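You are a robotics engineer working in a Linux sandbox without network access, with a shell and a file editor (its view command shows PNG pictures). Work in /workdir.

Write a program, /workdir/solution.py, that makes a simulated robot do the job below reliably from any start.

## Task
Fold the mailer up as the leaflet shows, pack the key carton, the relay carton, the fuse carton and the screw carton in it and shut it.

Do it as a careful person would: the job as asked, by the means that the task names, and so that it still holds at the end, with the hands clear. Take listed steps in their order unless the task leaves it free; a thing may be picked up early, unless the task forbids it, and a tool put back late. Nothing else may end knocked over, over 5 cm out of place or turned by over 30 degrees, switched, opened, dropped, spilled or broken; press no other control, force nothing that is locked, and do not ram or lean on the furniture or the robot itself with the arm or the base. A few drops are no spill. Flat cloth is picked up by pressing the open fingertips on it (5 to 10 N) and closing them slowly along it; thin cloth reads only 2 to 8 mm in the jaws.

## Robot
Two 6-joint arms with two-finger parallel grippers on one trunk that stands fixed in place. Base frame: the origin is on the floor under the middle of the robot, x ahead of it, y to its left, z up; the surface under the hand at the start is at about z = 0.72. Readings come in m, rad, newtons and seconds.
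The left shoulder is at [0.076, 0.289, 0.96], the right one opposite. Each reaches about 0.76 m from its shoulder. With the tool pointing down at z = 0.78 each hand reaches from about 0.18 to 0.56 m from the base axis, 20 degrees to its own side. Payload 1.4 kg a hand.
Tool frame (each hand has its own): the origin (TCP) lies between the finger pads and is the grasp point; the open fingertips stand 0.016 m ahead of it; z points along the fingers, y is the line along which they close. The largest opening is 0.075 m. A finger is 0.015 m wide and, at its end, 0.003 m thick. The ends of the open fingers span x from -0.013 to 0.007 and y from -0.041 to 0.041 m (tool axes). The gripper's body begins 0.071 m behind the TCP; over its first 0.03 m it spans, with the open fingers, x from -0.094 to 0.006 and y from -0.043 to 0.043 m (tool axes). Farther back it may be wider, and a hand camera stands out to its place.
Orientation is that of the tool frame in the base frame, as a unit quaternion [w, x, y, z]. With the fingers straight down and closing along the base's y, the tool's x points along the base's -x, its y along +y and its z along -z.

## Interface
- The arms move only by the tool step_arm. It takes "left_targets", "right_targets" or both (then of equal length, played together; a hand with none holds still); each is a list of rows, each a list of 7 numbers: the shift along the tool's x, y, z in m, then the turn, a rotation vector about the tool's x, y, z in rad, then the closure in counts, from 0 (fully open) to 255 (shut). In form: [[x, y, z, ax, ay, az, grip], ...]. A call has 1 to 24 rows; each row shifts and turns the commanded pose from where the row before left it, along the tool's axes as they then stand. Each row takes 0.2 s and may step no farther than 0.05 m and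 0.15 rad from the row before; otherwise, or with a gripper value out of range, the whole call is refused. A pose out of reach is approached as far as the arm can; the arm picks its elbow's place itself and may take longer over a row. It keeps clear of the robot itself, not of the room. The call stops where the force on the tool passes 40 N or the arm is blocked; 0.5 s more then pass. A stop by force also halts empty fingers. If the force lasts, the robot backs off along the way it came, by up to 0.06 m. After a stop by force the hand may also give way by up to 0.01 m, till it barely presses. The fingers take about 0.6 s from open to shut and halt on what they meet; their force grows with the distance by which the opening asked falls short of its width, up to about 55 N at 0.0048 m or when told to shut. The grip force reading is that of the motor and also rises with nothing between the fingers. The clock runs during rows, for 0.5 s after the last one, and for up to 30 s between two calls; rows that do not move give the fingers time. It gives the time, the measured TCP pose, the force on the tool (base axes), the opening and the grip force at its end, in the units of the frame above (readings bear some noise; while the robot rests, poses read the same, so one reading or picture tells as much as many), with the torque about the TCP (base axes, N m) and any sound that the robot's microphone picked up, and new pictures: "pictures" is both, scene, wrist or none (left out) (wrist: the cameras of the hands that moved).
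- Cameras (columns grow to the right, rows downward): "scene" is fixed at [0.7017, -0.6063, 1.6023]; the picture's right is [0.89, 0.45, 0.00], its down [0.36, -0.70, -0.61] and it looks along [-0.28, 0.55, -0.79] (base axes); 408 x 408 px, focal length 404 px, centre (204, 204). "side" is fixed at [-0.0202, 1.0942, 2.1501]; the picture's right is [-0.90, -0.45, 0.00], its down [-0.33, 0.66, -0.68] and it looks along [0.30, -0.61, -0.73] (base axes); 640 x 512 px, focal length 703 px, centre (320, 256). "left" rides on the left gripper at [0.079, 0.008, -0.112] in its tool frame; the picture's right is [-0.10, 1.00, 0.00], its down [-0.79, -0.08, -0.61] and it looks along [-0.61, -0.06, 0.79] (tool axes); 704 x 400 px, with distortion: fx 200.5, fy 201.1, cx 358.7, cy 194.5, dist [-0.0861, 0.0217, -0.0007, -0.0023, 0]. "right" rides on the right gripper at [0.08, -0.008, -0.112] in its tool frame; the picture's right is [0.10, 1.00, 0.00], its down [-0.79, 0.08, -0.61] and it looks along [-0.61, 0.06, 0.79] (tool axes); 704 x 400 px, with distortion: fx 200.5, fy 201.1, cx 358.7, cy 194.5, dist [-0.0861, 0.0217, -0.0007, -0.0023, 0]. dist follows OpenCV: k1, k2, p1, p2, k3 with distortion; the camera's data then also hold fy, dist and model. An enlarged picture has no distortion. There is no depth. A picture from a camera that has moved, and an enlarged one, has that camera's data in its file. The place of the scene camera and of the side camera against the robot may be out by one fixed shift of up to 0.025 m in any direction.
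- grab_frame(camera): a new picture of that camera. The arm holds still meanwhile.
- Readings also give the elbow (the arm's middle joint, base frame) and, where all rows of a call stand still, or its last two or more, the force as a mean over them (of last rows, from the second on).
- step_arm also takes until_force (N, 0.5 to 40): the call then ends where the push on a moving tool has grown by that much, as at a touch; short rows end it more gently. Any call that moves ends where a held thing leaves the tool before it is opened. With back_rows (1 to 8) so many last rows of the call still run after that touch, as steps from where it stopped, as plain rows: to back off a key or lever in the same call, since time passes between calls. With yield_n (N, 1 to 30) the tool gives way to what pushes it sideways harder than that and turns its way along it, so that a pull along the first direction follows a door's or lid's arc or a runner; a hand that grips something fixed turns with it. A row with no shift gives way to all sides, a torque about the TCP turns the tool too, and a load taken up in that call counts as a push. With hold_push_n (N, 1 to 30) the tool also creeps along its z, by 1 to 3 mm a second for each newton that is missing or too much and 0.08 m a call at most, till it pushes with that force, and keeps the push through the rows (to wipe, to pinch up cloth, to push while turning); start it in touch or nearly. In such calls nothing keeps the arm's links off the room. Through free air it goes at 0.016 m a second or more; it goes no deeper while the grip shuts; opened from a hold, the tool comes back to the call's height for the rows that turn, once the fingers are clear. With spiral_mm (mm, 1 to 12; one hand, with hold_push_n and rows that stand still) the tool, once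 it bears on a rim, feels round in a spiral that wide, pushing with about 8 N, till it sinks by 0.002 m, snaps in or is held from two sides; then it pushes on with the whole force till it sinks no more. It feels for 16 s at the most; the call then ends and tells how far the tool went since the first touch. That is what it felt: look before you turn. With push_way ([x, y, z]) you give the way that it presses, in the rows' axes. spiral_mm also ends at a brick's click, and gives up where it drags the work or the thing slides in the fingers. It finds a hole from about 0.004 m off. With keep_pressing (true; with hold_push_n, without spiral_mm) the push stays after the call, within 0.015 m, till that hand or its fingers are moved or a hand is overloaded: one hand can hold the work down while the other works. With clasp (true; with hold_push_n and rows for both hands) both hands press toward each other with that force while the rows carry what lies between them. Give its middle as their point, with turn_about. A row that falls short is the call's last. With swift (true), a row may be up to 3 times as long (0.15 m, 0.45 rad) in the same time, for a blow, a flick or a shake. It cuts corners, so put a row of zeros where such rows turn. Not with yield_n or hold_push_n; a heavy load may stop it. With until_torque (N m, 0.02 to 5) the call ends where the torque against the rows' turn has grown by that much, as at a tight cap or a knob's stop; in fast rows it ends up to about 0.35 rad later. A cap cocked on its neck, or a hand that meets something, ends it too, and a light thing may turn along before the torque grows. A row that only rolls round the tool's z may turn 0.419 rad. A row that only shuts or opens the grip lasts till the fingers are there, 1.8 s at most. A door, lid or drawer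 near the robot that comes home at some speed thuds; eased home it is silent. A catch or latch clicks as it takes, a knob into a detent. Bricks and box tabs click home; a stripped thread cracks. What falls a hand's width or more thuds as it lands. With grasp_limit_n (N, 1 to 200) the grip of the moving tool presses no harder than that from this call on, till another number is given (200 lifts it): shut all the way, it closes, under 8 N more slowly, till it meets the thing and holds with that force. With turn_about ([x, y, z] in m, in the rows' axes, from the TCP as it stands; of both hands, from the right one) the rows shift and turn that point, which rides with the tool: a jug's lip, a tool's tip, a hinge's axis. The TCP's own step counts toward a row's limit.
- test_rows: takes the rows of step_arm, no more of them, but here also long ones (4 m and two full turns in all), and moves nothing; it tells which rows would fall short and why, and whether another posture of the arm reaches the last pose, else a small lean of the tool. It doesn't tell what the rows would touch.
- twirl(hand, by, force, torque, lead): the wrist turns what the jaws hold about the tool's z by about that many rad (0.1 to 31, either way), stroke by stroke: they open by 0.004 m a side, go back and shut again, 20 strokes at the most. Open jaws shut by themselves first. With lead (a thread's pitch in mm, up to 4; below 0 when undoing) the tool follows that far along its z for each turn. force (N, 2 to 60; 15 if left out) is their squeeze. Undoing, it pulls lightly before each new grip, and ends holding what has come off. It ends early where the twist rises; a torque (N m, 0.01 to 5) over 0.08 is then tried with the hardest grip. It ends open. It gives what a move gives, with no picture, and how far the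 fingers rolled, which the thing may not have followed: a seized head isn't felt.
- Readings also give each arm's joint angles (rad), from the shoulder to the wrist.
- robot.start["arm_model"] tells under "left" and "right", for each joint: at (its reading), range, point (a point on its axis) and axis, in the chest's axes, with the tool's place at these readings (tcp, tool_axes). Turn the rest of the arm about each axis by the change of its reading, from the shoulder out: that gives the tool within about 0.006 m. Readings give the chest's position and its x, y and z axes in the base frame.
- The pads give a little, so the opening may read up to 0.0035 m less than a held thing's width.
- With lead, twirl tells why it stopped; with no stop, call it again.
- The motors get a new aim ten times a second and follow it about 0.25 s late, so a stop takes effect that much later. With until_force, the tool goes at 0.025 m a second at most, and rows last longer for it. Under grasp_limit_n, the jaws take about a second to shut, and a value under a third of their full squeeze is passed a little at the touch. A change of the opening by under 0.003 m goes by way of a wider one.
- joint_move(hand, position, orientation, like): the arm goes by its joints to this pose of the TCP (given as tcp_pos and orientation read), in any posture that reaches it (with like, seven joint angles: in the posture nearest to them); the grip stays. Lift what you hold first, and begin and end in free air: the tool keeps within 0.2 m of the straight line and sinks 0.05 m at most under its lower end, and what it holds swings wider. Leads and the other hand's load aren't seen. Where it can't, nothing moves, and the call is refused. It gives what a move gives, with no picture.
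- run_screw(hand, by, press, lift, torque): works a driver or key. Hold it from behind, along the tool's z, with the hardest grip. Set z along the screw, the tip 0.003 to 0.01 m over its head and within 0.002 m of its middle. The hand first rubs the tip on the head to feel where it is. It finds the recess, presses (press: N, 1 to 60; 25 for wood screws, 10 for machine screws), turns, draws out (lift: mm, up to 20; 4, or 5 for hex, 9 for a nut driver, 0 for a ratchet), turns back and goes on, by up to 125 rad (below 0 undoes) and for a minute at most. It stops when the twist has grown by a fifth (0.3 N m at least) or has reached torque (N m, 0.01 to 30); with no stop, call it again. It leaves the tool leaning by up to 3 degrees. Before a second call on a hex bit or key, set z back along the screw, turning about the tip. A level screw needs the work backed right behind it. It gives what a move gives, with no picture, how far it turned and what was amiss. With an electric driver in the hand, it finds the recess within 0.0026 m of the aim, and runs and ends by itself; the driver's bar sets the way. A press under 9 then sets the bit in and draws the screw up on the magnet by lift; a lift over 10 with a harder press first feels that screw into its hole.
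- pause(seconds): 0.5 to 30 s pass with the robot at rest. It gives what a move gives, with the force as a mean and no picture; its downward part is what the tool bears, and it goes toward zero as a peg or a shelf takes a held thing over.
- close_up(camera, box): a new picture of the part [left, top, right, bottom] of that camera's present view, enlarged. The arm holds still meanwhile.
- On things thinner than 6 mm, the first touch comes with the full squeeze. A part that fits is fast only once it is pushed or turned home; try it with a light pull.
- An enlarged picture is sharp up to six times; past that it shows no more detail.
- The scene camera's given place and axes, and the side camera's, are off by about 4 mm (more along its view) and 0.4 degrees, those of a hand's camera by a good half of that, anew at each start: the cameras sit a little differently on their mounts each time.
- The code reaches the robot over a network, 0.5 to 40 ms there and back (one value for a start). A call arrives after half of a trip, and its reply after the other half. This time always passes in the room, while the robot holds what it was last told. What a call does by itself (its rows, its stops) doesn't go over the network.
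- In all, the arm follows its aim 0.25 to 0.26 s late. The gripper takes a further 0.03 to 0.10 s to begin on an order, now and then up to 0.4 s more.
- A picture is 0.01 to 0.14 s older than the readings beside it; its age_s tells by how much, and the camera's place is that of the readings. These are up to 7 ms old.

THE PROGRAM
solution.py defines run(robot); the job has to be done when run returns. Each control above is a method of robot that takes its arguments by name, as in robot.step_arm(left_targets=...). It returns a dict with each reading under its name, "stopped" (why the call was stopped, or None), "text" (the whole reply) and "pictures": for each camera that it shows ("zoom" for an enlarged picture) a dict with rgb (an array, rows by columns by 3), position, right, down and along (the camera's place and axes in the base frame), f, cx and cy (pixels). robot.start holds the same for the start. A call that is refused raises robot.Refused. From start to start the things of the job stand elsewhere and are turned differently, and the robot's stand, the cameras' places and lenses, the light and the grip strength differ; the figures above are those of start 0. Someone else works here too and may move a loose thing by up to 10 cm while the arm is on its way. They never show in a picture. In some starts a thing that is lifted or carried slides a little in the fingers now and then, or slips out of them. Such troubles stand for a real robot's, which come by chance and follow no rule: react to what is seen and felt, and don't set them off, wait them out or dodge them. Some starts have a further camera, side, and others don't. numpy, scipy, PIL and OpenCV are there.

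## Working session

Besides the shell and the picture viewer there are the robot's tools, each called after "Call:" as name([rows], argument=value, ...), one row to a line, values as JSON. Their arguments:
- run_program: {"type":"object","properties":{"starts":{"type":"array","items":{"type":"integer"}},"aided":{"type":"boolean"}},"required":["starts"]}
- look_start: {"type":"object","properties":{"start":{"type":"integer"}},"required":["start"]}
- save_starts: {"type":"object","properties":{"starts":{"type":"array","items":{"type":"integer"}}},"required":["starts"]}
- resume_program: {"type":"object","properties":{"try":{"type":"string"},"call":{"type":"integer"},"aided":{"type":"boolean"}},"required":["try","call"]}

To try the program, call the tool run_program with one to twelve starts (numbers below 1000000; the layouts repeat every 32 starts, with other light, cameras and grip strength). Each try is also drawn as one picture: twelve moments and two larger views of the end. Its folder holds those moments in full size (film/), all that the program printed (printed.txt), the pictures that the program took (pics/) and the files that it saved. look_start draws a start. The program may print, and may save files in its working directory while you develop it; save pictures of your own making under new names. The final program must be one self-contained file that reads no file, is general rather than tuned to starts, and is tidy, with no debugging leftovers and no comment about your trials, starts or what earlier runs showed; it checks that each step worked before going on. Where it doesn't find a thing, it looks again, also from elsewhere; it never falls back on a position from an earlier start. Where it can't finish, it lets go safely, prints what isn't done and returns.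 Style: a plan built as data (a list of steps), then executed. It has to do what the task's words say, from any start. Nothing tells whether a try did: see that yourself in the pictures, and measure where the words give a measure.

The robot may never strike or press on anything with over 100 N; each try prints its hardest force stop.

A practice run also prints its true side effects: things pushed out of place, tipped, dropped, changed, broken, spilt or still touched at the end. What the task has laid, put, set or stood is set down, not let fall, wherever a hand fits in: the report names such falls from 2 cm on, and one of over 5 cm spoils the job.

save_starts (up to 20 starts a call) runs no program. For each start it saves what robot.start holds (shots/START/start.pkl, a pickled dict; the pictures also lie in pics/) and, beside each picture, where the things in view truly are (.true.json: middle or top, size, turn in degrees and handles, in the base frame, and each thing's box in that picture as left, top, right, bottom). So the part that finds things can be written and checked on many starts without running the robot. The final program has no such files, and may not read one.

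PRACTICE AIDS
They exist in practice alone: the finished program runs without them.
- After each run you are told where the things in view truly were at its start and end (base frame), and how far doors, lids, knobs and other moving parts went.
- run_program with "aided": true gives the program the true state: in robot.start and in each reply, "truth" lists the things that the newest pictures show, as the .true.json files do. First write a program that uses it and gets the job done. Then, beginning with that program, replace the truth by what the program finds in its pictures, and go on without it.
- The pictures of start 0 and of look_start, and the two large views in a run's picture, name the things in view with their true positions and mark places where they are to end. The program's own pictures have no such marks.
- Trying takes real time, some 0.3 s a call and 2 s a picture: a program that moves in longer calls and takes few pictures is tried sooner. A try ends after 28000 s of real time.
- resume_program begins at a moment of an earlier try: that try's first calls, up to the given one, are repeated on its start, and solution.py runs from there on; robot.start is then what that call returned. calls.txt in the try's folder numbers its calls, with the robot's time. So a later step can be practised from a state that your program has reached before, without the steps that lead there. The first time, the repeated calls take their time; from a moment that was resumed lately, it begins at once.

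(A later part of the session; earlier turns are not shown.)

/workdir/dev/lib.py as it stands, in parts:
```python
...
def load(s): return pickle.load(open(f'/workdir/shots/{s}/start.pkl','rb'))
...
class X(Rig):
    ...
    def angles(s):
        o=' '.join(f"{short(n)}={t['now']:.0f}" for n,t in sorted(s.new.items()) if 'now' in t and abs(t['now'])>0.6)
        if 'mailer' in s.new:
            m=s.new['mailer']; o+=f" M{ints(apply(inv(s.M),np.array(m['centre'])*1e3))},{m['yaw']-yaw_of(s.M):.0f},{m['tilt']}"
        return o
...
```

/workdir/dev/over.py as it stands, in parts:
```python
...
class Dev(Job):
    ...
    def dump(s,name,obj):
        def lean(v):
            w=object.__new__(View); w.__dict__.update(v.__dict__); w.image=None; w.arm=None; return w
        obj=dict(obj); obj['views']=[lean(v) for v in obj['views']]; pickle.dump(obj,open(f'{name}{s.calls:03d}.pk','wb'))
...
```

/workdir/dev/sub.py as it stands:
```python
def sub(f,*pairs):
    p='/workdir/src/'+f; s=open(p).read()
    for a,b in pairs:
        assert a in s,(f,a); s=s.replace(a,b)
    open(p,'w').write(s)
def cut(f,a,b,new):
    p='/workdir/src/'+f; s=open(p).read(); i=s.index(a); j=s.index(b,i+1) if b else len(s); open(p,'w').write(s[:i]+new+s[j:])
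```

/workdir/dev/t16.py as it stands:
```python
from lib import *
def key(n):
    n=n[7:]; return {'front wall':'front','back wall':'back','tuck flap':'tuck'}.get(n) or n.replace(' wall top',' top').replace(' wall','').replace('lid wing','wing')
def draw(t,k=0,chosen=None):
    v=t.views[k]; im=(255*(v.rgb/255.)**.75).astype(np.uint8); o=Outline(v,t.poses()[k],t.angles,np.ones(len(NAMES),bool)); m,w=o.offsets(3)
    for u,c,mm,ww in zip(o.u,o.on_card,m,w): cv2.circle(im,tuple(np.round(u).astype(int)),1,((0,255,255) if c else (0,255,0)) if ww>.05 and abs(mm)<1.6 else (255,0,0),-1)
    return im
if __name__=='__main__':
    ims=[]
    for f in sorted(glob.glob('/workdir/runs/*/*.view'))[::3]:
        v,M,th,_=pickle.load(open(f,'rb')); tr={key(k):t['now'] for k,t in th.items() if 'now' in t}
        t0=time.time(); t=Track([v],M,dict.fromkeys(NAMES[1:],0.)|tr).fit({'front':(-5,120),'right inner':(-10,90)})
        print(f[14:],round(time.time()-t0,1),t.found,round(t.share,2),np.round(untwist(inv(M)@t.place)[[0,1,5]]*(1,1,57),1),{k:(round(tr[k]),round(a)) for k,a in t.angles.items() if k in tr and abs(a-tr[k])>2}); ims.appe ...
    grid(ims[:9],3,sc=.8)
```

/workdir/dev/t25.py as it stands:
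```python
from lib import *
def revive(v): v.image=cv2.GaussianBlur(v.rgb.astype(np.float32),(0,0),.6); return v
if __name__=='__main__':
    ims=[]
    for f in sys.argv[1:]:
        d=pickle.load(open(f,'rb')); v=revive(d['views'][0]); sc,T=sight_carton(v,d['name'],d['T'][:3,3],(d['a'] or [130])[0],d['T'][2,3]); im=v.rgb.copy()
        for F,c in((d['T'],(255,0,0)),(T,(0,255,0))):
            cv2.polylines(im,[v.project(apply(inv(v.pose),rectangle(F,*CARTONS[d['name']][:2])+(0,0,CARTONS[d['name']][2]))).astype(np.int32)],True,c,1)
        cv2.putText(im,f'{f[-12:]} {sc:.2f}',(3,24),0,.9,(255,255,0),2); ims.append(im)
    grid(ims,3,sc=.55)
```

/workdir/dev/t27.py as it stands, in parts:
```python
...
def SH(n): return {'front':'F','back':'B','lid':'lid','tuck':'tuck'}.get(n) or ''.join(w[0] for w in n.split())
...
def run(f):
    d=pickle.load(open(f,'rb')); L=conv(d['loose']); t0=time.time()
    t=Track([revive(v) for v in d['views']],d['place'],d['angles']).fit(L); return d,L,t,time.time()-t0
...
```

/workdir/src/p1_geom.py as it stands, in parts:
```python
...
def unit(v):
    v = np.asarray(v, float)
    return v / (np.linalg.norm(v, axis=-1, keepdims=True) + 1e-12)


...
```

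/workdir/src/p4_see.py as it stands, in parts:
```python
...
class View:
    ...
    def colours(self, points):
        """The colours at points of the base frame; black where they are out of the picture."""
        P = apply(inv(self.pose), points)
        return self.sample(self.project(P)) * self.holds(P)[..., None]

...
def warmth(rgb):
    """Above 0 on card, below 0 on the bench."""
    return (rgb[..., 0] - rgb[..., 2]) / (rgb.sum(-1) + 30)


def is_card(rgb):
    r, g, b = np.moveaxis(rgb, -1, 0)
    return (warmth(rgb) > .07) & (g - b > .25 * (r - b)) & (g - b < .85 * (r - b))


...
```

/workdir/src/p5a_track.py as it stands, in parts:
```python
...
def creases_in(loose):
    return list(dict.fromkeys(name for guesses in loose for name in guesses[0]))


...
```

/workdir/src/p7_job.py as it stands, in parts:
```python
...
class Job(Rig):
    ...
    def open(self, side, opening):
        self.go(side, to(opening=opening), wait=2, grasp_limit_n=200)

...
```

```bash
cd /workdir; cat src/p5a_track.py; sed -n 1,62p src/p4_see.py; grep -n -A8 "BENCH_TINT =\|^def balanced" src/p5b_bench.py | head -30
```

```text
# ---------------------------------------------------------------- seeing the folded mailer

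CORNER = np.array([250, 140])


def make_labels():
    labels = np.full((500, 460), -1, np.int8)
    for i, name in enumerate(NAMES):
        cv2.fillPoly(labels, [np.round((PANELS[name][3] + CORNER)[:, ::-1] * 16).astype(np.int32)], i, shift=4)
    return labels


def carried_by(name, crease):
    return name is not None and (name == crease or carried_by(PANELS[name][0], crease))


LABELS = make_labels()
CARRIED = np.array([[carried_by(name, crease) for crease in NAMES] for name in NAMES])


def first_hits(frames, eye, P):
    """How far beyond each point the ray from the eye first meets a panel."""
    back = np.linalg.inv(frames)
    start, way = back[:, None, :3, :3] @ eye + back[:, None, :3, 3], (P - eye) @ back[:, :3, :3].transpose(0, 2, 1)
    t = (CARD / 2 - start[..., 2]) / (way[..., 2] + 1e-9)
    i, j = np.moveaxis(np.clip(start[..., :2] + t[..., None] * way[..., :2] + CORNER + .5, 0, (499, 459)).astype(int), -1, 0)
    met = (t > 0) & (LABELS[i, j] == np.arange(len(frames))[:, None])
    return np.where(met, t - 1, np.inf).min(0) * np.linalg.norm(P - eye, axis=1)


class Outline:
    """The edges of the chosen panels that a camera sees, with T the mailer's pose in the camera's frame."""

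    def __init__(self, view, T, angles, chosen):
        self.view, frames, eye = view, np.array(list(panel_frames(angles).values())), inv(T)[:3, 3]
        edges = EDGES[chosen[EDGES[:, 0].astype(int)]]
        F = frames[edges[:, 0].astype(int)]
        P = (F @ np.c_[edges[:, 1:3], np.full((len(F), 2), (CARD / 2, 1))][..., None])[:, :3, 0]
        along, up = (F[:, :3, :2] @ edges[:, 3:5, None])[..., 0], F[:, :3, 2]
        facing = np.sign(((eye - P) * up).sum(1, keepdims=True))
        P = P - up * facing * np.sign(((eye - P) * np.cross(along, up)).sum(1, keepdims=True)) * CARD / 2
        out = unit(np.cross(along * facing, eye - P))
        beyond = first_hits(frames, eye, P + 3 * out)
        seen = (beyond > np.where(edges[:, 5], 1e6, 12)) & view.holds(apply(T, P), 6)
        self.P, self.out, self.panel, self.on_card = P[seen], out[seen], edges[seen, 0].astype(int), beyond[seen] < 1e6
        self.u, self.n = view.outline(apply(T, self.P), (along * facing)[seen] @ T[:3, :3].T)

    def strength(self, s):
        """How much the picture looks like the edge at these offsets along the normals, and its inner colours."""
        inner, outer = (self.view.sample(self.u[:, None] + self.n[:, None] * (s + k)[:, None]) for k in (-1.2, 1.2))
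        dark = (outer.max(-1) < 70) & (np.abs(warmth(outer)) < .04)
        against_bench = (warmth(inner) - warmth(outer)) / .25 * (warmth(inner) > .02) * (warmth(outer) < .06) * ~dark
        against_card = np.abs(np.log((inner[..., 0] + 5) / (outer[..., 0] + 5))) / .5 * (np.minimum(warmth(inner), warmth(outer)) > .06)
        return np.where(self.on_card[:, None], against_card, against_bench), inner

    def evidence(self):
        """How well the edges suit the picture; edges that coincide in it count once."""
        strength, inner = self.strength(np.arange(-2, 2.1))
        score = np.minimum(strength.max(1) * (1 + self.on_card), 1) - np.where(self.on_card, .2, .35) - (warmth(inner[:, 0]) < -.08)
        crowd = np.exp(-cdist(self.u, self.u, 'sqeuclidean') / 18).sum(1)
        return (score / crowd).sum()

    def offsets(self, radius):
        """For each point, the offset in pixels at which the picture has its edge, and a weight."""
        s = np.arange(-radius, radius + .1, .5)
        strength = self.strength(s)[0]
        strength = cv2.blur(strength.astype(np.float32), (3, 1)) if len(strength) else strength
        k = (strength * np.exp(-.5 * (s / radius) ** 2)).argmax(1)
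        best = strength[np.arange(len(k)), k]
        return s[k], np.clip(best * 2 - .5, 0, 1) * (np.abs(s[k]) < radius) * np.where(self.on_card, .3, 1)


class Track:
    """The mailer's place and crease angles, fitted to views whose cameras may each be a little off."""

    def __init__(self, views, place, angles):
        self.views, self.place, self.angles = views, place, dict(angles)
        self.errors, self.share = np.zeros((len(views), 6)), 0

    def poses(self):
        return [twist(e) @ inv(v.pose) @ self.place for v, e in zip(self.views, self.errors)]

    def evidence(self, chosen, angles=()):
        return sum(Outline(v, T, self.angles | dict(angles), chosen).evidence() for v, T in zip(self.views, self.poses()))

    def scan(self, guesses, chosen):
        """Take the guess at some crease angles that suits the pictures best."""
        self.angles.update(max(guesses, key=lambda guess: self.evidence(chosen, guess) - sum(abs(a - self.angles[name]) for name, a in guess.items()) / 50))

    def search(self):
        """Look for the mailer's silhouette far and wide."""
        outlines = [Outline(v, T, self.angles, np.ones(len(NAMES), bool)) for v, T in zip(self.views, self.poses())]
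        shifts, best = np.c_[np.mgrid[-120:121:8, -120:121:8].reshape(2, -1).T, np.zeros(31 * 31)], []
        for yaw in range(-36, 37, 4):
            score = 0
            for o, sign in itertools.product(outlines, (1, -1)):
                rgb = o.view.colours(apply(self.place, apply(flat_frame(0, 0, yaw, 0), (o.P - 7 * sign * o.out)[~o.on_card][::3]) + shifts[:, None]))
                score = score + sign * (is_card(rgb) * 1. - (warmth(rgb) < -.08)).sum(1)
            best.append((score.max(), *shifts[score.argmax(), :2], yaw))
        self.place = self.place @ flat_frame(*max(best)[1:], 0)
        return self

    def refine(self, chosen, radii, loose=()):
        n, held = len(NAMES) + 2, np.array([self.angles[name] for name in NAMES[1:]])
        prior = np.r_[[30, 30, 10], [8 if name in loose else 1.5 for name in NAMES[1:]], np.tile([1.5] * 3 + [.007] * 3, len(self.views))] ** -2.
        for radius in radii:
            frames, now = panel_frames(self.angles), np.array([self.angles[name] for name in NAMES[1:]])
            H, g, counts = np.diag(prior), -prior * np.r_[0, 0, 0, now - held, self.errors.ravel()], np.zeros(2)
            for k, (view, T) in enumerate(zip(self.views, self.poses())):
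                o = Outline(view, T, self.angles, chosen)
                (miss, weight), Q = o.offsets(radius), apply(T, o.P)
                slope = np.stack([((view.project(Q + e * .1) - o.u) * o.n).sum(1) * 10 for e in np.eye(3)], 1)
                local, J = slope @ T[:3, :3], np.zeros((len(Q), len(prior)))
                J[:, :3] = np.c_[local[:, :2], np.radians(np.cross(o.P, local)[:, 2])]
                for j, name in enumerate(NAMES[1:], 1):
                    F, (_, point, way, _) = frames[name], PANELS[name]
                    J[:, j + 2] = np.radians(np.cross(o.P - apply(F, (*point, CARD / 2)), local) @ F[:3, :2] @ way) * CARRIED[o.panel, j]
                J[:, n + 6 * k:n + 6 * k + 6] = np.c_[slope, np.cross(Q, slope)]
                robust = weight / (1 + (miss / max(1, radius / 2.5)) ** 2) / max(4, radius)
                H, g = H + J.T @ (J * robust[:, None]), g + J.T @ (robust * miss)
                clear = ~o.on_card & (np.abs(warmth(view.sample(o.u - 2 * o.n))) > .04)
                counts += ((weight > .2) & (np.abs(miss) < 1.6) & clear).sum(), clear.sum()
            step = np.linalg.solve(H, g)
            self.place, self.errors = self.place @ flat_frame(*step[:3], z=0), self.errors + step[n:].reshape(-1, 6)
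            self.angles.update(zip(NAMES[1:], now + step[3:n]))
            self.found, self.share = counts[0], counts[0] / max(counts[1], 1)

    def fit(self, loose):
        """`loose` are lists of guesses at the creases that may have moved, parents first."""
        def without(later):
            return ~CARRIED[:, [NAMES.index(name) for name in creases_in(later)]].any(1)
        self.refine(without(loose), (16, 12, 8, 5, 3))
        for i, guesses in enumerate(loose):
            self.scan(guesses, without(loose[i + 1:]))
        self.refine(without([]), (8, 5, 3, 3), creases_in(loose))
        return self


def span(name, low, high):
    return [[{name: angle} for angle in np.arange(low, high + 1, 2.5)]]


def creases_in(loose):
    return list(dict.fromkeys(name for guesses in loose for name in guesses[0]))


def flap_creases(hand):
    return [f'{hand} {name}' for name in ('outer', 'top', 'inner')]


def flap_shapes(hand, most=130):
    """A side flap bends at the top crease before it does at the inner one."""
    shapes = [(outer, min(bend, 56), max(bend - 56, 2)) for outer in range(0, 92, 6) for bend in range(2, most, 10)]
    return [[dict(zip(flap_creases(hand), shape)) for shape in shapes + [(90, 90, 90)]]]
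# ---------------------------------------------------------------- pictures


class View:
    """A picture with its camera; `pose` is the camera's place in the base frame."""

    def __init__(self, picture, arm=None):
        self.arm, self.rgb = arm, picture['rgb']
        self.image = cv2.GaussianBlur(self.rgb.astype(np.float32), (0, 0), .6)
        self.focal = np.array([picture['f'], picture.get('fy', picture['f'])])
        self.centre = np.array([picture['cx'], picture['cy']]) - .5
        self.dist = np.array(picture.get('dist', np.zeros(4)), float)
        if arm:
            self.q, self.gap, self.pose = arm.q, arm.gap, arm.pose() @ arm.mount
        else:
            axes = np.column_stack([picture['right'], picture['down'], picture['along']])
            self.pose = frame(np.array(picture['position']) * 1e3, Rotation.from_matrix(axes).as_matrix())

    def project(self, P):
        """Pixels of points given in the camera's frame."""
        x, y = np.moveaxis(np.clip(P[..., :2] / np.maximum(P[..., 2:], 1), -3, 3), -1, 0)
        k1, k2, p1, p2 = self.dist[:4]
        r = x * x + y * y
        s = 1 + k1 * r + k2 * r * r
        x, y = x * s + 2 * p1 * x * y + p2 * (r + 2 * x * x), y * s + p1 * (r + 2 * y * y) + 2 * p2 * x * y
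        return np.stack([x, y], -1) * self.focal + self.centre

    def holds(self, P, border=3):
        u = self.project(P)
        return (P[..., 2] > 20) & (u > border).all(-1) & (u < np.array(self.rgb.shape[1::-1]) - 1 - border).all(-1)

    def colours(self, points):
        """The colours at points of the base frame; black where they are out of the picture."""
        P = apply(inv(self.pose), points)
        return self.sample(self.project(P)) * self.holds(P)[..., None]

    def sample(self, u):
        flat = u.reshape(-1, 2).astype(np.float32)
        padded = np.vstack([flat, np.zeros((-len(flat) % 256 + 256, 2), np.float32)]).reshape(-1, 256, 2)
        values = cv2.remap(self.image, padded, None, cv2.INTER_LINEAR, borderMode=cv2.BORDER_REPLICATE)
        return values.reshape(-1, 3)[:len(flat)].reshape(*u.shape[:-1], 3)

    def outline(self, P, D):
        """Pixels and picture normals of edge points P with directions D, in the camera's frame."""
        u = self.project(P)
        t = unit(self.project(P + D * .1) - u)
        return u, np.stack([-t[..., 1], t[..., 0]], -1)


def warmth(rgb):
    """Above 0 on card, below 0 on the bench."""
    return (rgb[..., 0] - rgb[..., 2]) / (rgb.sum(-1) + 30)


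def is_card(rgb):
    r, g, b = np.moveaxis(rgb, -1, 0)
    return (warmth(rgb) > .07) & (g - b > .25 * (r - b)) & (g - b < .85 * (r - b))


def find_blank(views, near=None):
    """Match the blank's shape to the card and bench colours of the views, laid out on the bench."""
    cell, half = (5, 64) if near is None else (3, 106)
7:BENCH_TINT = (.21, .34, .45)
8-LABEL_SHARE = .87
9-LIKELY, SURE = .55, .64
10-
11-
12-def rectangle(T, length, width):
13-    return apply(T, np.array([(1, 1, 0), (-1, 1, 0), (-1, -1, 0), (1, -1, 0)]) * (length / 2, width / 2, 0))
14-
15-
16:def balanced(view, points):
17-    """The view's colours at these points, scaled so that the bench has its usual tint."""
18-    pixels = view.image[::4, ::4].reshape(-1, 3)
19-    bench = pixels[warmth(pixels) < -.1]
20-    scale = np.median(bench, 0) / BENCH_TINT if len(bench) > 300 else 2.5 * np.median(pixels)
21-    return (view.colours(points) / scale).astype(np.float32)
22-
23-
24-def likeness(rgb, name):
```

```bash
cd /workdir/dev; cat t27.py; grep -n "GaussianBlur" *.py | head; grep -n "see#\|FAIL" ../runs/092_start93/log.txt | sed -n 1,14p | cut -c1-130
```

```text
from lib import *
from t25 import revive
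from t16 import draw
import multiprocessing as mp
cv2.setNumThreads(1)
def SH(n): return {'front':'F','back':'B','lid':'lid','tuck':'tuck'}.get(n) or ''.join(w[0] for w in n.split())
def conv(L):
    if not isinstance(L,dict): return L
    o=[]
    for n,r in L.items():
        if n.endswith('outer'): o+=flap_shapes(n.split()[0])
        elif not n.endswith(('top','inner')): o+=span(n,*r)
    return o
def run(f):
    d=pickle.load(open(f,'rb')); L=conv(d['loose']); t0=time.time()
    t=Track([revive(v) for v in d['views']],d['place'],d['angles']).fit(L); return d,L,t,time.time()-t0
def f1(f):
    d,L,t,dt=run(f); tr=d['truth']
    bad={n for n in creases_in(L) if n in tr and abs(tr[n]-t.angles[n])>4}
    if bad or dt>4 or t.share<.6: return f"{f[14:-3]} {dt:.1f}s {t.share:.2f} "+' '.join(f"{SH(n)}{t.angles[n]:.0f}({tr[n]:.0f})" for n in bad)
if __name__=='__main__':
    F=sorted(sum((glob.glob(f'/workdir/runs/{a}*/see*.pk') for a in sys.argv[1:]),[]))
    R=mp.Pool(2).map(f1,F); print(len(F)); print('\n'.join(r for r in R if r))
pnp0.py:6:    img=c['rgb'].astype(np.float32); img=cv2.GaussianBlur(img,(0,0),.6); H,W=img.shape[:2]
t2.py:24:IM=[cv2.GaussianBlur(d[1]['rgb'].astype(np.float32),(0,0),.6) for d in D]
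t25.py:2:def revive(v): v.image=cv2.GaussianBlur(v.rgb.astype(np.float32),(0,0),.6); return v
19:5 clear('screw',) #42-54 FAIL a pose was out of reach
25:  see#76 0.80/608 mv[1,0],0.1 d[5,4],-1.0 
26:  see#92 0.88/655 mv[-7,28],-8.8 d[8,7],-0.8 
27:  see#95 0.79/598 mv[2,0],-0.0 d[10,7],-0.8 
28:  see#104 0.86/653 mv[1,7],0.1 d[9,6],-0.9 
30:  see#129 0.88/762 mv[1,0],0.3 d[10,5],-0.6 F87 lfe-38 rfe-38 
32:  see#148 0.74/631 mv[-1,0],0.1 d[9,5],-0.5 B23 lbe1 rbe0 
34:  see#166 0.67/586 mv[1,0],-0.2 d[10,5],-0.6 B3 lbe-68 rbe28 [rw10]
35:9 fold_back() #148-166 FAIL the back panel stands at 3 degrees
37:  see#175 0.67/591 mv[0,-1],0.1 d[9,4],-0.5 B4 lbe-70 rbe29 [rw10]
38:8 start_back() #175-178 FAIL the mailer is not where it was
40:  see#187 0.63/513 mv[8,81],25.3 d[13,-1],-1.3 B16 lbe-78(-25) BAD rbe-6 [rfe-30]
43:8 start_back() #187-190 FAIL the mailer is not where it was
49:  see#199 0.60/481 mv[26,44],14.2 d[12,-4],-1.0 B23(72) BAD lbe27(-18) BAD rbe-16 [rfe-30]
```

```bash
cd /workdir/dev; cat > t34.py <<'EOF'
# tracker regression: saves results under a tag, compares with another
from t27 import *
def f2(f):
    d,L,t,dt=run(f); return f[14:-3],({n:t.angles[n] for n in creases_in(L)},d['truth'],t.share,t.place)
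if __name__=='__main__':
    tag,old=sys.argv[1:3]; F=sorted(sum((glob.glob(f'/workdir/runs/{a}*/see*.pk') for a in sys.argv[3:]),[]))
    R=dict(mp.Pool(2).map(f2,F)); pickle.dump(R,open(f'/tmp/{tag}.pk','wb'))
    for nm,Q in [(tag,R)]+([(old,pickle.load(open(f'/tmp/{old}.pk','rb')))] if old!='-' else []):
        e=np.array([abs(a[n]-tr[n]) for a,tr,*_ in Q.values() for n in a if n in tr]); print(nm,len(Q),len(e),'>4',(e>4).sum(),'>10',(e>10).sum(),'share',np.mean([q[2] for q in Q.values()]).round(3),'low',sum(q[2]<.6 for q in Q.values()))
    if old!='-':
        for f,(a,tr,s,P) in R.items():
            if f not in Q: continue
            o=[f"{SH(n)}{Q[f][0][n]:.0f}>{a[n]:.0f}({tr.get(n,np.nan):.0f})" for n in a if abs(a[n]-Q[f][0][n])>7]
            if o: print(f,f'{Q[f][2]:.2f}>{s:.2f}',*o)
EOF
export OMP_NUM_THREADS=1 OPENBLAS_NUM_THREADS=1; time PYTHONPATH=. python3 t34.py a - 092
PYTHONPATH=. python3 - <<'EOF'
from sub import *
sub('p4_see.py',("""        self.image = cv2.GaussianBlur(self.rgb.astype(np.float32), (0, 0), .6)
""","""        self.image = without_cast(self.rgb)
"""),("""

class View:""","""
BENCH_TINT = np.array([.21, .34, .45], np.float32)


def bench_colour(image):
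    pixels = image[::4, ::4].reshape(-1, 3)
    bench = pixels[warmth(pixels) < -.1]
    return np.median(bench, 0) if len(bench) > 300 else 2.5 * np.median(pixels) * BENCH_TINT


def without_cast(rgb):
    \"\"\"The picture smoothed, and its colours scaled so that the bench has its usual tint.\"\"\"
    image = cv2.GaussianBlur(rgb.astype(np.float32), (0, 0), .6)
    bench = bench_colour(image)
    return image * np.clip(BENCH_TINT * bench.sum() / bench, .7, 1.4)


class View:"""))
sub('p5b_bench.py',("BENCH_TINT = (.21, .34, .45)\n",""),("""    \"\"\"The view's colours at these points, scaled so that the bench has its usual tint.\"\"\"
    pixels = view.image[::4, ::4].reshape(-1, 3)
    bench = pixels[warmth(pixels) < -.1]
    scale = np.median(bench, 0) / BENCH_TINT if len(bench) > 300 else 2.5 * np.median(pixels)
    return (view.colours(points) / scale).astype(np.float32)""","""    \"\"\"The view's colours at these points, with the bench's brightness as their unit.\"\"\"
    return (view.colours(points) / bench_colour(view.image).sum()).astype(np.float32)"""))
EOF
sed -i 's/v.image=cv2.GaussianBlur(v.rgb.astype(np.float32),(0,0),.6)/v.image=without_cast(v.rgb)/' t25.py; grep -n BENCH_TINT ../src/*.py | cut -c1-140; PYTHONPATH=. python3 t34.py b a 092
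```

```text
../src/p4_see.py:3:BENCH_TINT = np.array([.21, .34, .45], np.float32)
../src/p4_see.py:9:    return np.median(bench, 0) if len(bench) > 300 else 2.5 * np.median(pixels) * BENCH_TINT
../src/p4_see.py:16:    return image * np.clip(BENCH_TINT * bench.sum() / bench, .7, 1.4)
../src/p5b_bench.py:26:              'bench': 1 + (.05 - np.hypot(r - BENCH_TINT[0], b - BENCH_TINT[2] + .02)) / .06}[name]Traceback (most recent call last):
  File "/workdir/dev/t34.py", line 2, in <module>
    from t27 import *
  File "/workdir/dev/t27.py", line 1, in <module>
    from lib import *
  File "/workdir/dev/lib.py", line 2, in <module>
    for _f in sorted(glob.glob('/workdir/src/p*.py')): exec(compile(open(_f).read(),_f,'exec'),globals())
                                                       ~~~~^^^^^^^^^^^^^^^^^^^^^^^^^^^^^^^^^^^^^^^^^^^^^^
  File "/workdir/src/p1_geom.py", line 5, in <module>
    import cv2
ModuleNotFoundError: No module named 'cv2'

real	0m0.044s
user	0m0.033s
sys	0m0.007s
Traceback (most recent call last):
  File "/workdir/dev/t34.py", line 2, in <module>
    from t27 import *
  File "/workdir/dev/t27.py", line 1, in <module>
    from lib import *
  File "/workdir/dev/lib.py", line 2, in <module>
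    for _f in sorted(glob.glob('/workdir/src/p*.py')): exec(compile(open(_f).read(),_f,'exec'),globals())
                                                       ~~~~^^^^^^^^^^^^^^^^^^^^^^^^^^^^^^^^^^^^^^^^^^^^^^
  File "/workdir/src/p1_geom.py", line 5, in <module>
    import cv2
ModuleNotFoundError: No module named 'cv2'
```

```bash
cd /workdir/dev; export OMP_NUM_THREADS=1 OPENBLAS_NUM_THREADS=1
sed -i 's/v.image=without_cast(v.rgb)/v.image=cv2.GaussianBlur(v.rgb.astype(np.float32),(0,0),.6) if os.environ.get("RAW") else without_cast(v.rgb)/; 1i import os' t25.py
time RAW=1 python3 t34.py a - 092;  python3 t34.py b a 092
```

```text
a 180 151 >4 20 >10 7 share 0.73 low 30
b 180 151 >4 19 >10 7 share 0.696 low 31
a 180 151 >4 20 >10 7 share 0.73 low 30
092_start108/see145 0.49>0.40 rbe-31>-39(nan)
092_start108/see161 0.49>0.40 rbe-26>-38(nan)
092_start108/see191 0.49>0.41 lbe-36>-49(nan)
092_start54/see141 0.42>0.26 B-6>9(nan) lbe-40>-55(nan) rbe-49>-68(nan)
092_start54/see157 0.42>0.26 B-6>9(nan) lbe-42>-54(nan) rbe-48>-70(nan)
092_start54/see172 0.42>0.28 B-5>9(nan) lbe-40>-57(nan) rbe-49>-69(nan)
092_start54/see187 0.42>0.26 B-6>9(nan) lbe-42>-55(nan) rbe-48>-67(nan)
092_start70/see401 0.67>0.67 lid-2>6(nan)
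092_start74/see120 0.47>0.38 rbe-37>-45(nan)
092_start74/see151 0.47>0.39 lbe-35>-42(nan) rbe-38>-45(nan)
092_start74/see166 0.46>0.39 rbe-38>-46(nan)
092_start79/see378 0.07>0.03 B82>90(nan) rw62>80(nan) tuck58>68(nan)
092_start79/see393 0.07>0.03 B82>90(nan) tuck52>65(nan)
092_start79/see408 0.07>0.03 B80>88(nan) rw67>60(nan) tuck55>62(nan)
092_start82/see145 0.39>0.32 lbe-17>-61(nan) rbe-43>-50(nan)
092_start82/see161 0.39>0.32 lbe-17>-58(nan) rbe-43>-50(nan)
092_start82/see176 0.38>0.32 lbe-17>-60(nan)
092_start82/see191 0.40>0.32 lbe-20>-58(nan)
092_start93/see166 0.67>0.81 B3>95(nan) lbe-68>-36(nan) rbe28>-36(nan)
092_start93/see175 0.67>0.81 B4>95(nan) lbe-70>-37(nan) rbe29>-36(nan)
092_start93/see187 0.10>0.07 rbe30>-8(nan)
092_start93/see223 0.58>0.53 lbe39>31(-18)
real	1m33.876s
user	2m56.763s
sys	0m1.140s
```

```bash
cd /workdir/dev; cat > /tmp/x.py <<'EOF'
import sys; sys.path.insert(0,'/workdir/dev')
from lib import *
A,B=[pickle.load(open(f'/tmp/{t}.pk','rb')) for t in 'ab']
for d in sorted(glob.glob('/workdir/runs/092*')):
    F=sorted(glob.glob(d+'/see*.pk')); D=pickle.load(open(F[min(3,len(F)-1)],'rb')); o=d[18:]+' '
    for v in D['views']:
        im=cv2.GaussianBlur(v.rgb.astype(np.float32),(0,0),.6); b=bench_colour(im); w=without_cast(v.rgb)
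        f=lambda I: np.median(warmth(I[340:395,200:520][I[340:395,200:520].max(-1)<70]))
        c=lambda I: np.median(warmth(I[is_card(im)]))
        o+=f"tint{(b/b.sum()).round(2)} fing{f(im):.2f}>{f(w):.2f} card{c(im):.2f}>{c(w):.2f} | "
    k=[k for k in A if k.startswith(d[14:]+'/')]; print(o,np.mean([A[i][2] for i in k]).round(2),np.mean([B[i][2] for i in k]).round(2))
EOF
python3 /tmp/x.py
```

```text
start108 tint[0.23 0.34 0.43] fing-0.01>-0.04 card0.13>0.09 | tint[0.24 0.34 0.42] fing0.01>-0.04 card0.15>0.09 |  0.61 0.55
start37 tint[0.24 0.35 0.42] fing0.01>-0.04 card0.15>0.09 | tint[0.23 0.34 0.43] fing0.01>-0.03 card0.14>0.10 |  0.8 0.76
start53 tint[0.23 0.34 0.44] fing-0.02>-0.04 card0.12>0.09 | tint[0.21 0.33 0.46] fing-0.05>-0.04 card0.09>0.10 |  0.75 0.73
start54 tint[0.24 0.35 0.41] fing0.02>-0.04 card0.16>0.09 | tint[0.23 0.35 0.43] fing-0.00>-0.04 card0.13>0.09 |  0.69 0.54
start62 tint[0.24 0.34 0.42] fing0.02>-0.04 card0.16>0.09 | tint[0.24 0.34 0.42] fing0.01>-0.03 card0.15>0.10 |  0.96 0.85
start70 tint[0.22 0.34 0.44] fing-0.02>-0.04 card0.11>0.09 | tint[0.23 0.34 0.43] fing0.01>-0.03 card0.14>0.09 |  0.69 0.69
start71 tint[0.24 0.35 0.41] fing0.03>-0.04 card0.16>0.09 | tint[0.23 0.35 0.42] fing0.01>-0.04 card0.15>0.10 |  0.76 0.77
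start74 tint[0.22 0.34 0.44] fing-0.03>-0.05 card0.12>0.09 | tint[0.24 0.35 0.42] fing0.02>-0.03 card0.15>0.10 |  0.67 0.59
start79 tint[0.25 0.35 0.4 ] fing0.05>-0.03 card0.18>0.09 | tint[0.24 0.35 0.41] fing0.02>-0.03 card0.16>0.09 |  0.63 0.65
start82 tint[0.23 0.34 0.43] fing-0.01>-0.05 card0.14>0.09 | tint[0.23 0.35 0.42] fing0.01>-0.04 card0.15>0.10 |  0.68 0.56
start93 tint[0.25 0.35 0.4 ] fing0.04>-0.04 card0.17>0.09 | tint[0.26 0.35 0.39] fing0.06>-0.03 card0.08>-0.02 |  0.68 0.69
start97 tint[0.25 0.35 0.4 ] fing0.04>-0.03 card0.18>0.09 | tint[0.24 0.35 0.41] fing0.02>-0.04 card0.16>0.09 |  0.92 0.86
```

```bash
cd /workdir/dev; export OMP_NUM_THREADS=1 OPENBLAS_NUM_THREADS=1
python3 - <<'EOF'
from sub import *
sub('p4_see.py',("BENCH_TINT = np.array([.21, .34, .45], np.float32)","BENCH_COLOUR = np.array([.232, .343, .425], np.float32)"),
("2.5 * np.median(pixels) * BENCH_TINT","2.5 * np.median(pixels) * BENCH_COLOUR"),("np.clip(BENCH_TINT * bench","np.clip(BENCH_COLOUR * bench"),
("so that the bench has its usual tint","to those of white light"))
sub('p5b_bench.py',("LABEL_SHARE = .87","BENCH_TINT = (.21, .34, .45)\nLABEL_SHARE = .87"),
("with the bench's brightness as their unit","scaled so that the bench comes out as BENCH_TINT"),("/ bench_colour(view.image).sum()","/ bench_colour(view.image) * BENCH_TINT"))
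EOF
python3 t34.py b a 092 | grep -v "start108\|start54\|start74\|start82\|start79"; python3 - <<'EOF'
import pickle,numpy as np
A,B=[pickle.load(open(f'/tmp/{t}.pk','rb')) for t in 'ab']
for f,(a,tr,s,P) in B.items():
    o=[f"{n} {a[n]:.0f}({tr[n]:.0f})" for n in a if n in tr and abs(a[n]-tr[n])>5]
    if o: print(f,round(s,2),*o)
EOF
```

```text
b 180 151 >4 20 >10 7 share 0.75 low 27
a 180 151 >4 20 >10 7 share 0.73 low 30
092_start93/see166 0.67>0.82 B3>95(nan) lbe-68>-35(nan) rbe28>-36(nan)
092_start93/see175 0.67>0.83 B4>95(nan) lbe-70>-36(nan) rbe29>-36(nan)
092_start37/see191 0.72 right top 6(1)
092_start37/see221 0.7 left top 6(1)
092_start53/see169 0.7 left top 6(1)
092_start70/see225 0.68 right top 7(1)
092_start79/see199 0.72 right top 7(1)
092_start93/see187 0.1 left back ear -65(-25)
092_start93/see199 0.67 back 25(72) left back ear 37(-18)
092_start93/see211 0.69 back 27(72) left back ear 37(-18)
092_start93/see223 0.7 back 26(72) left back ear 37(-18)
```

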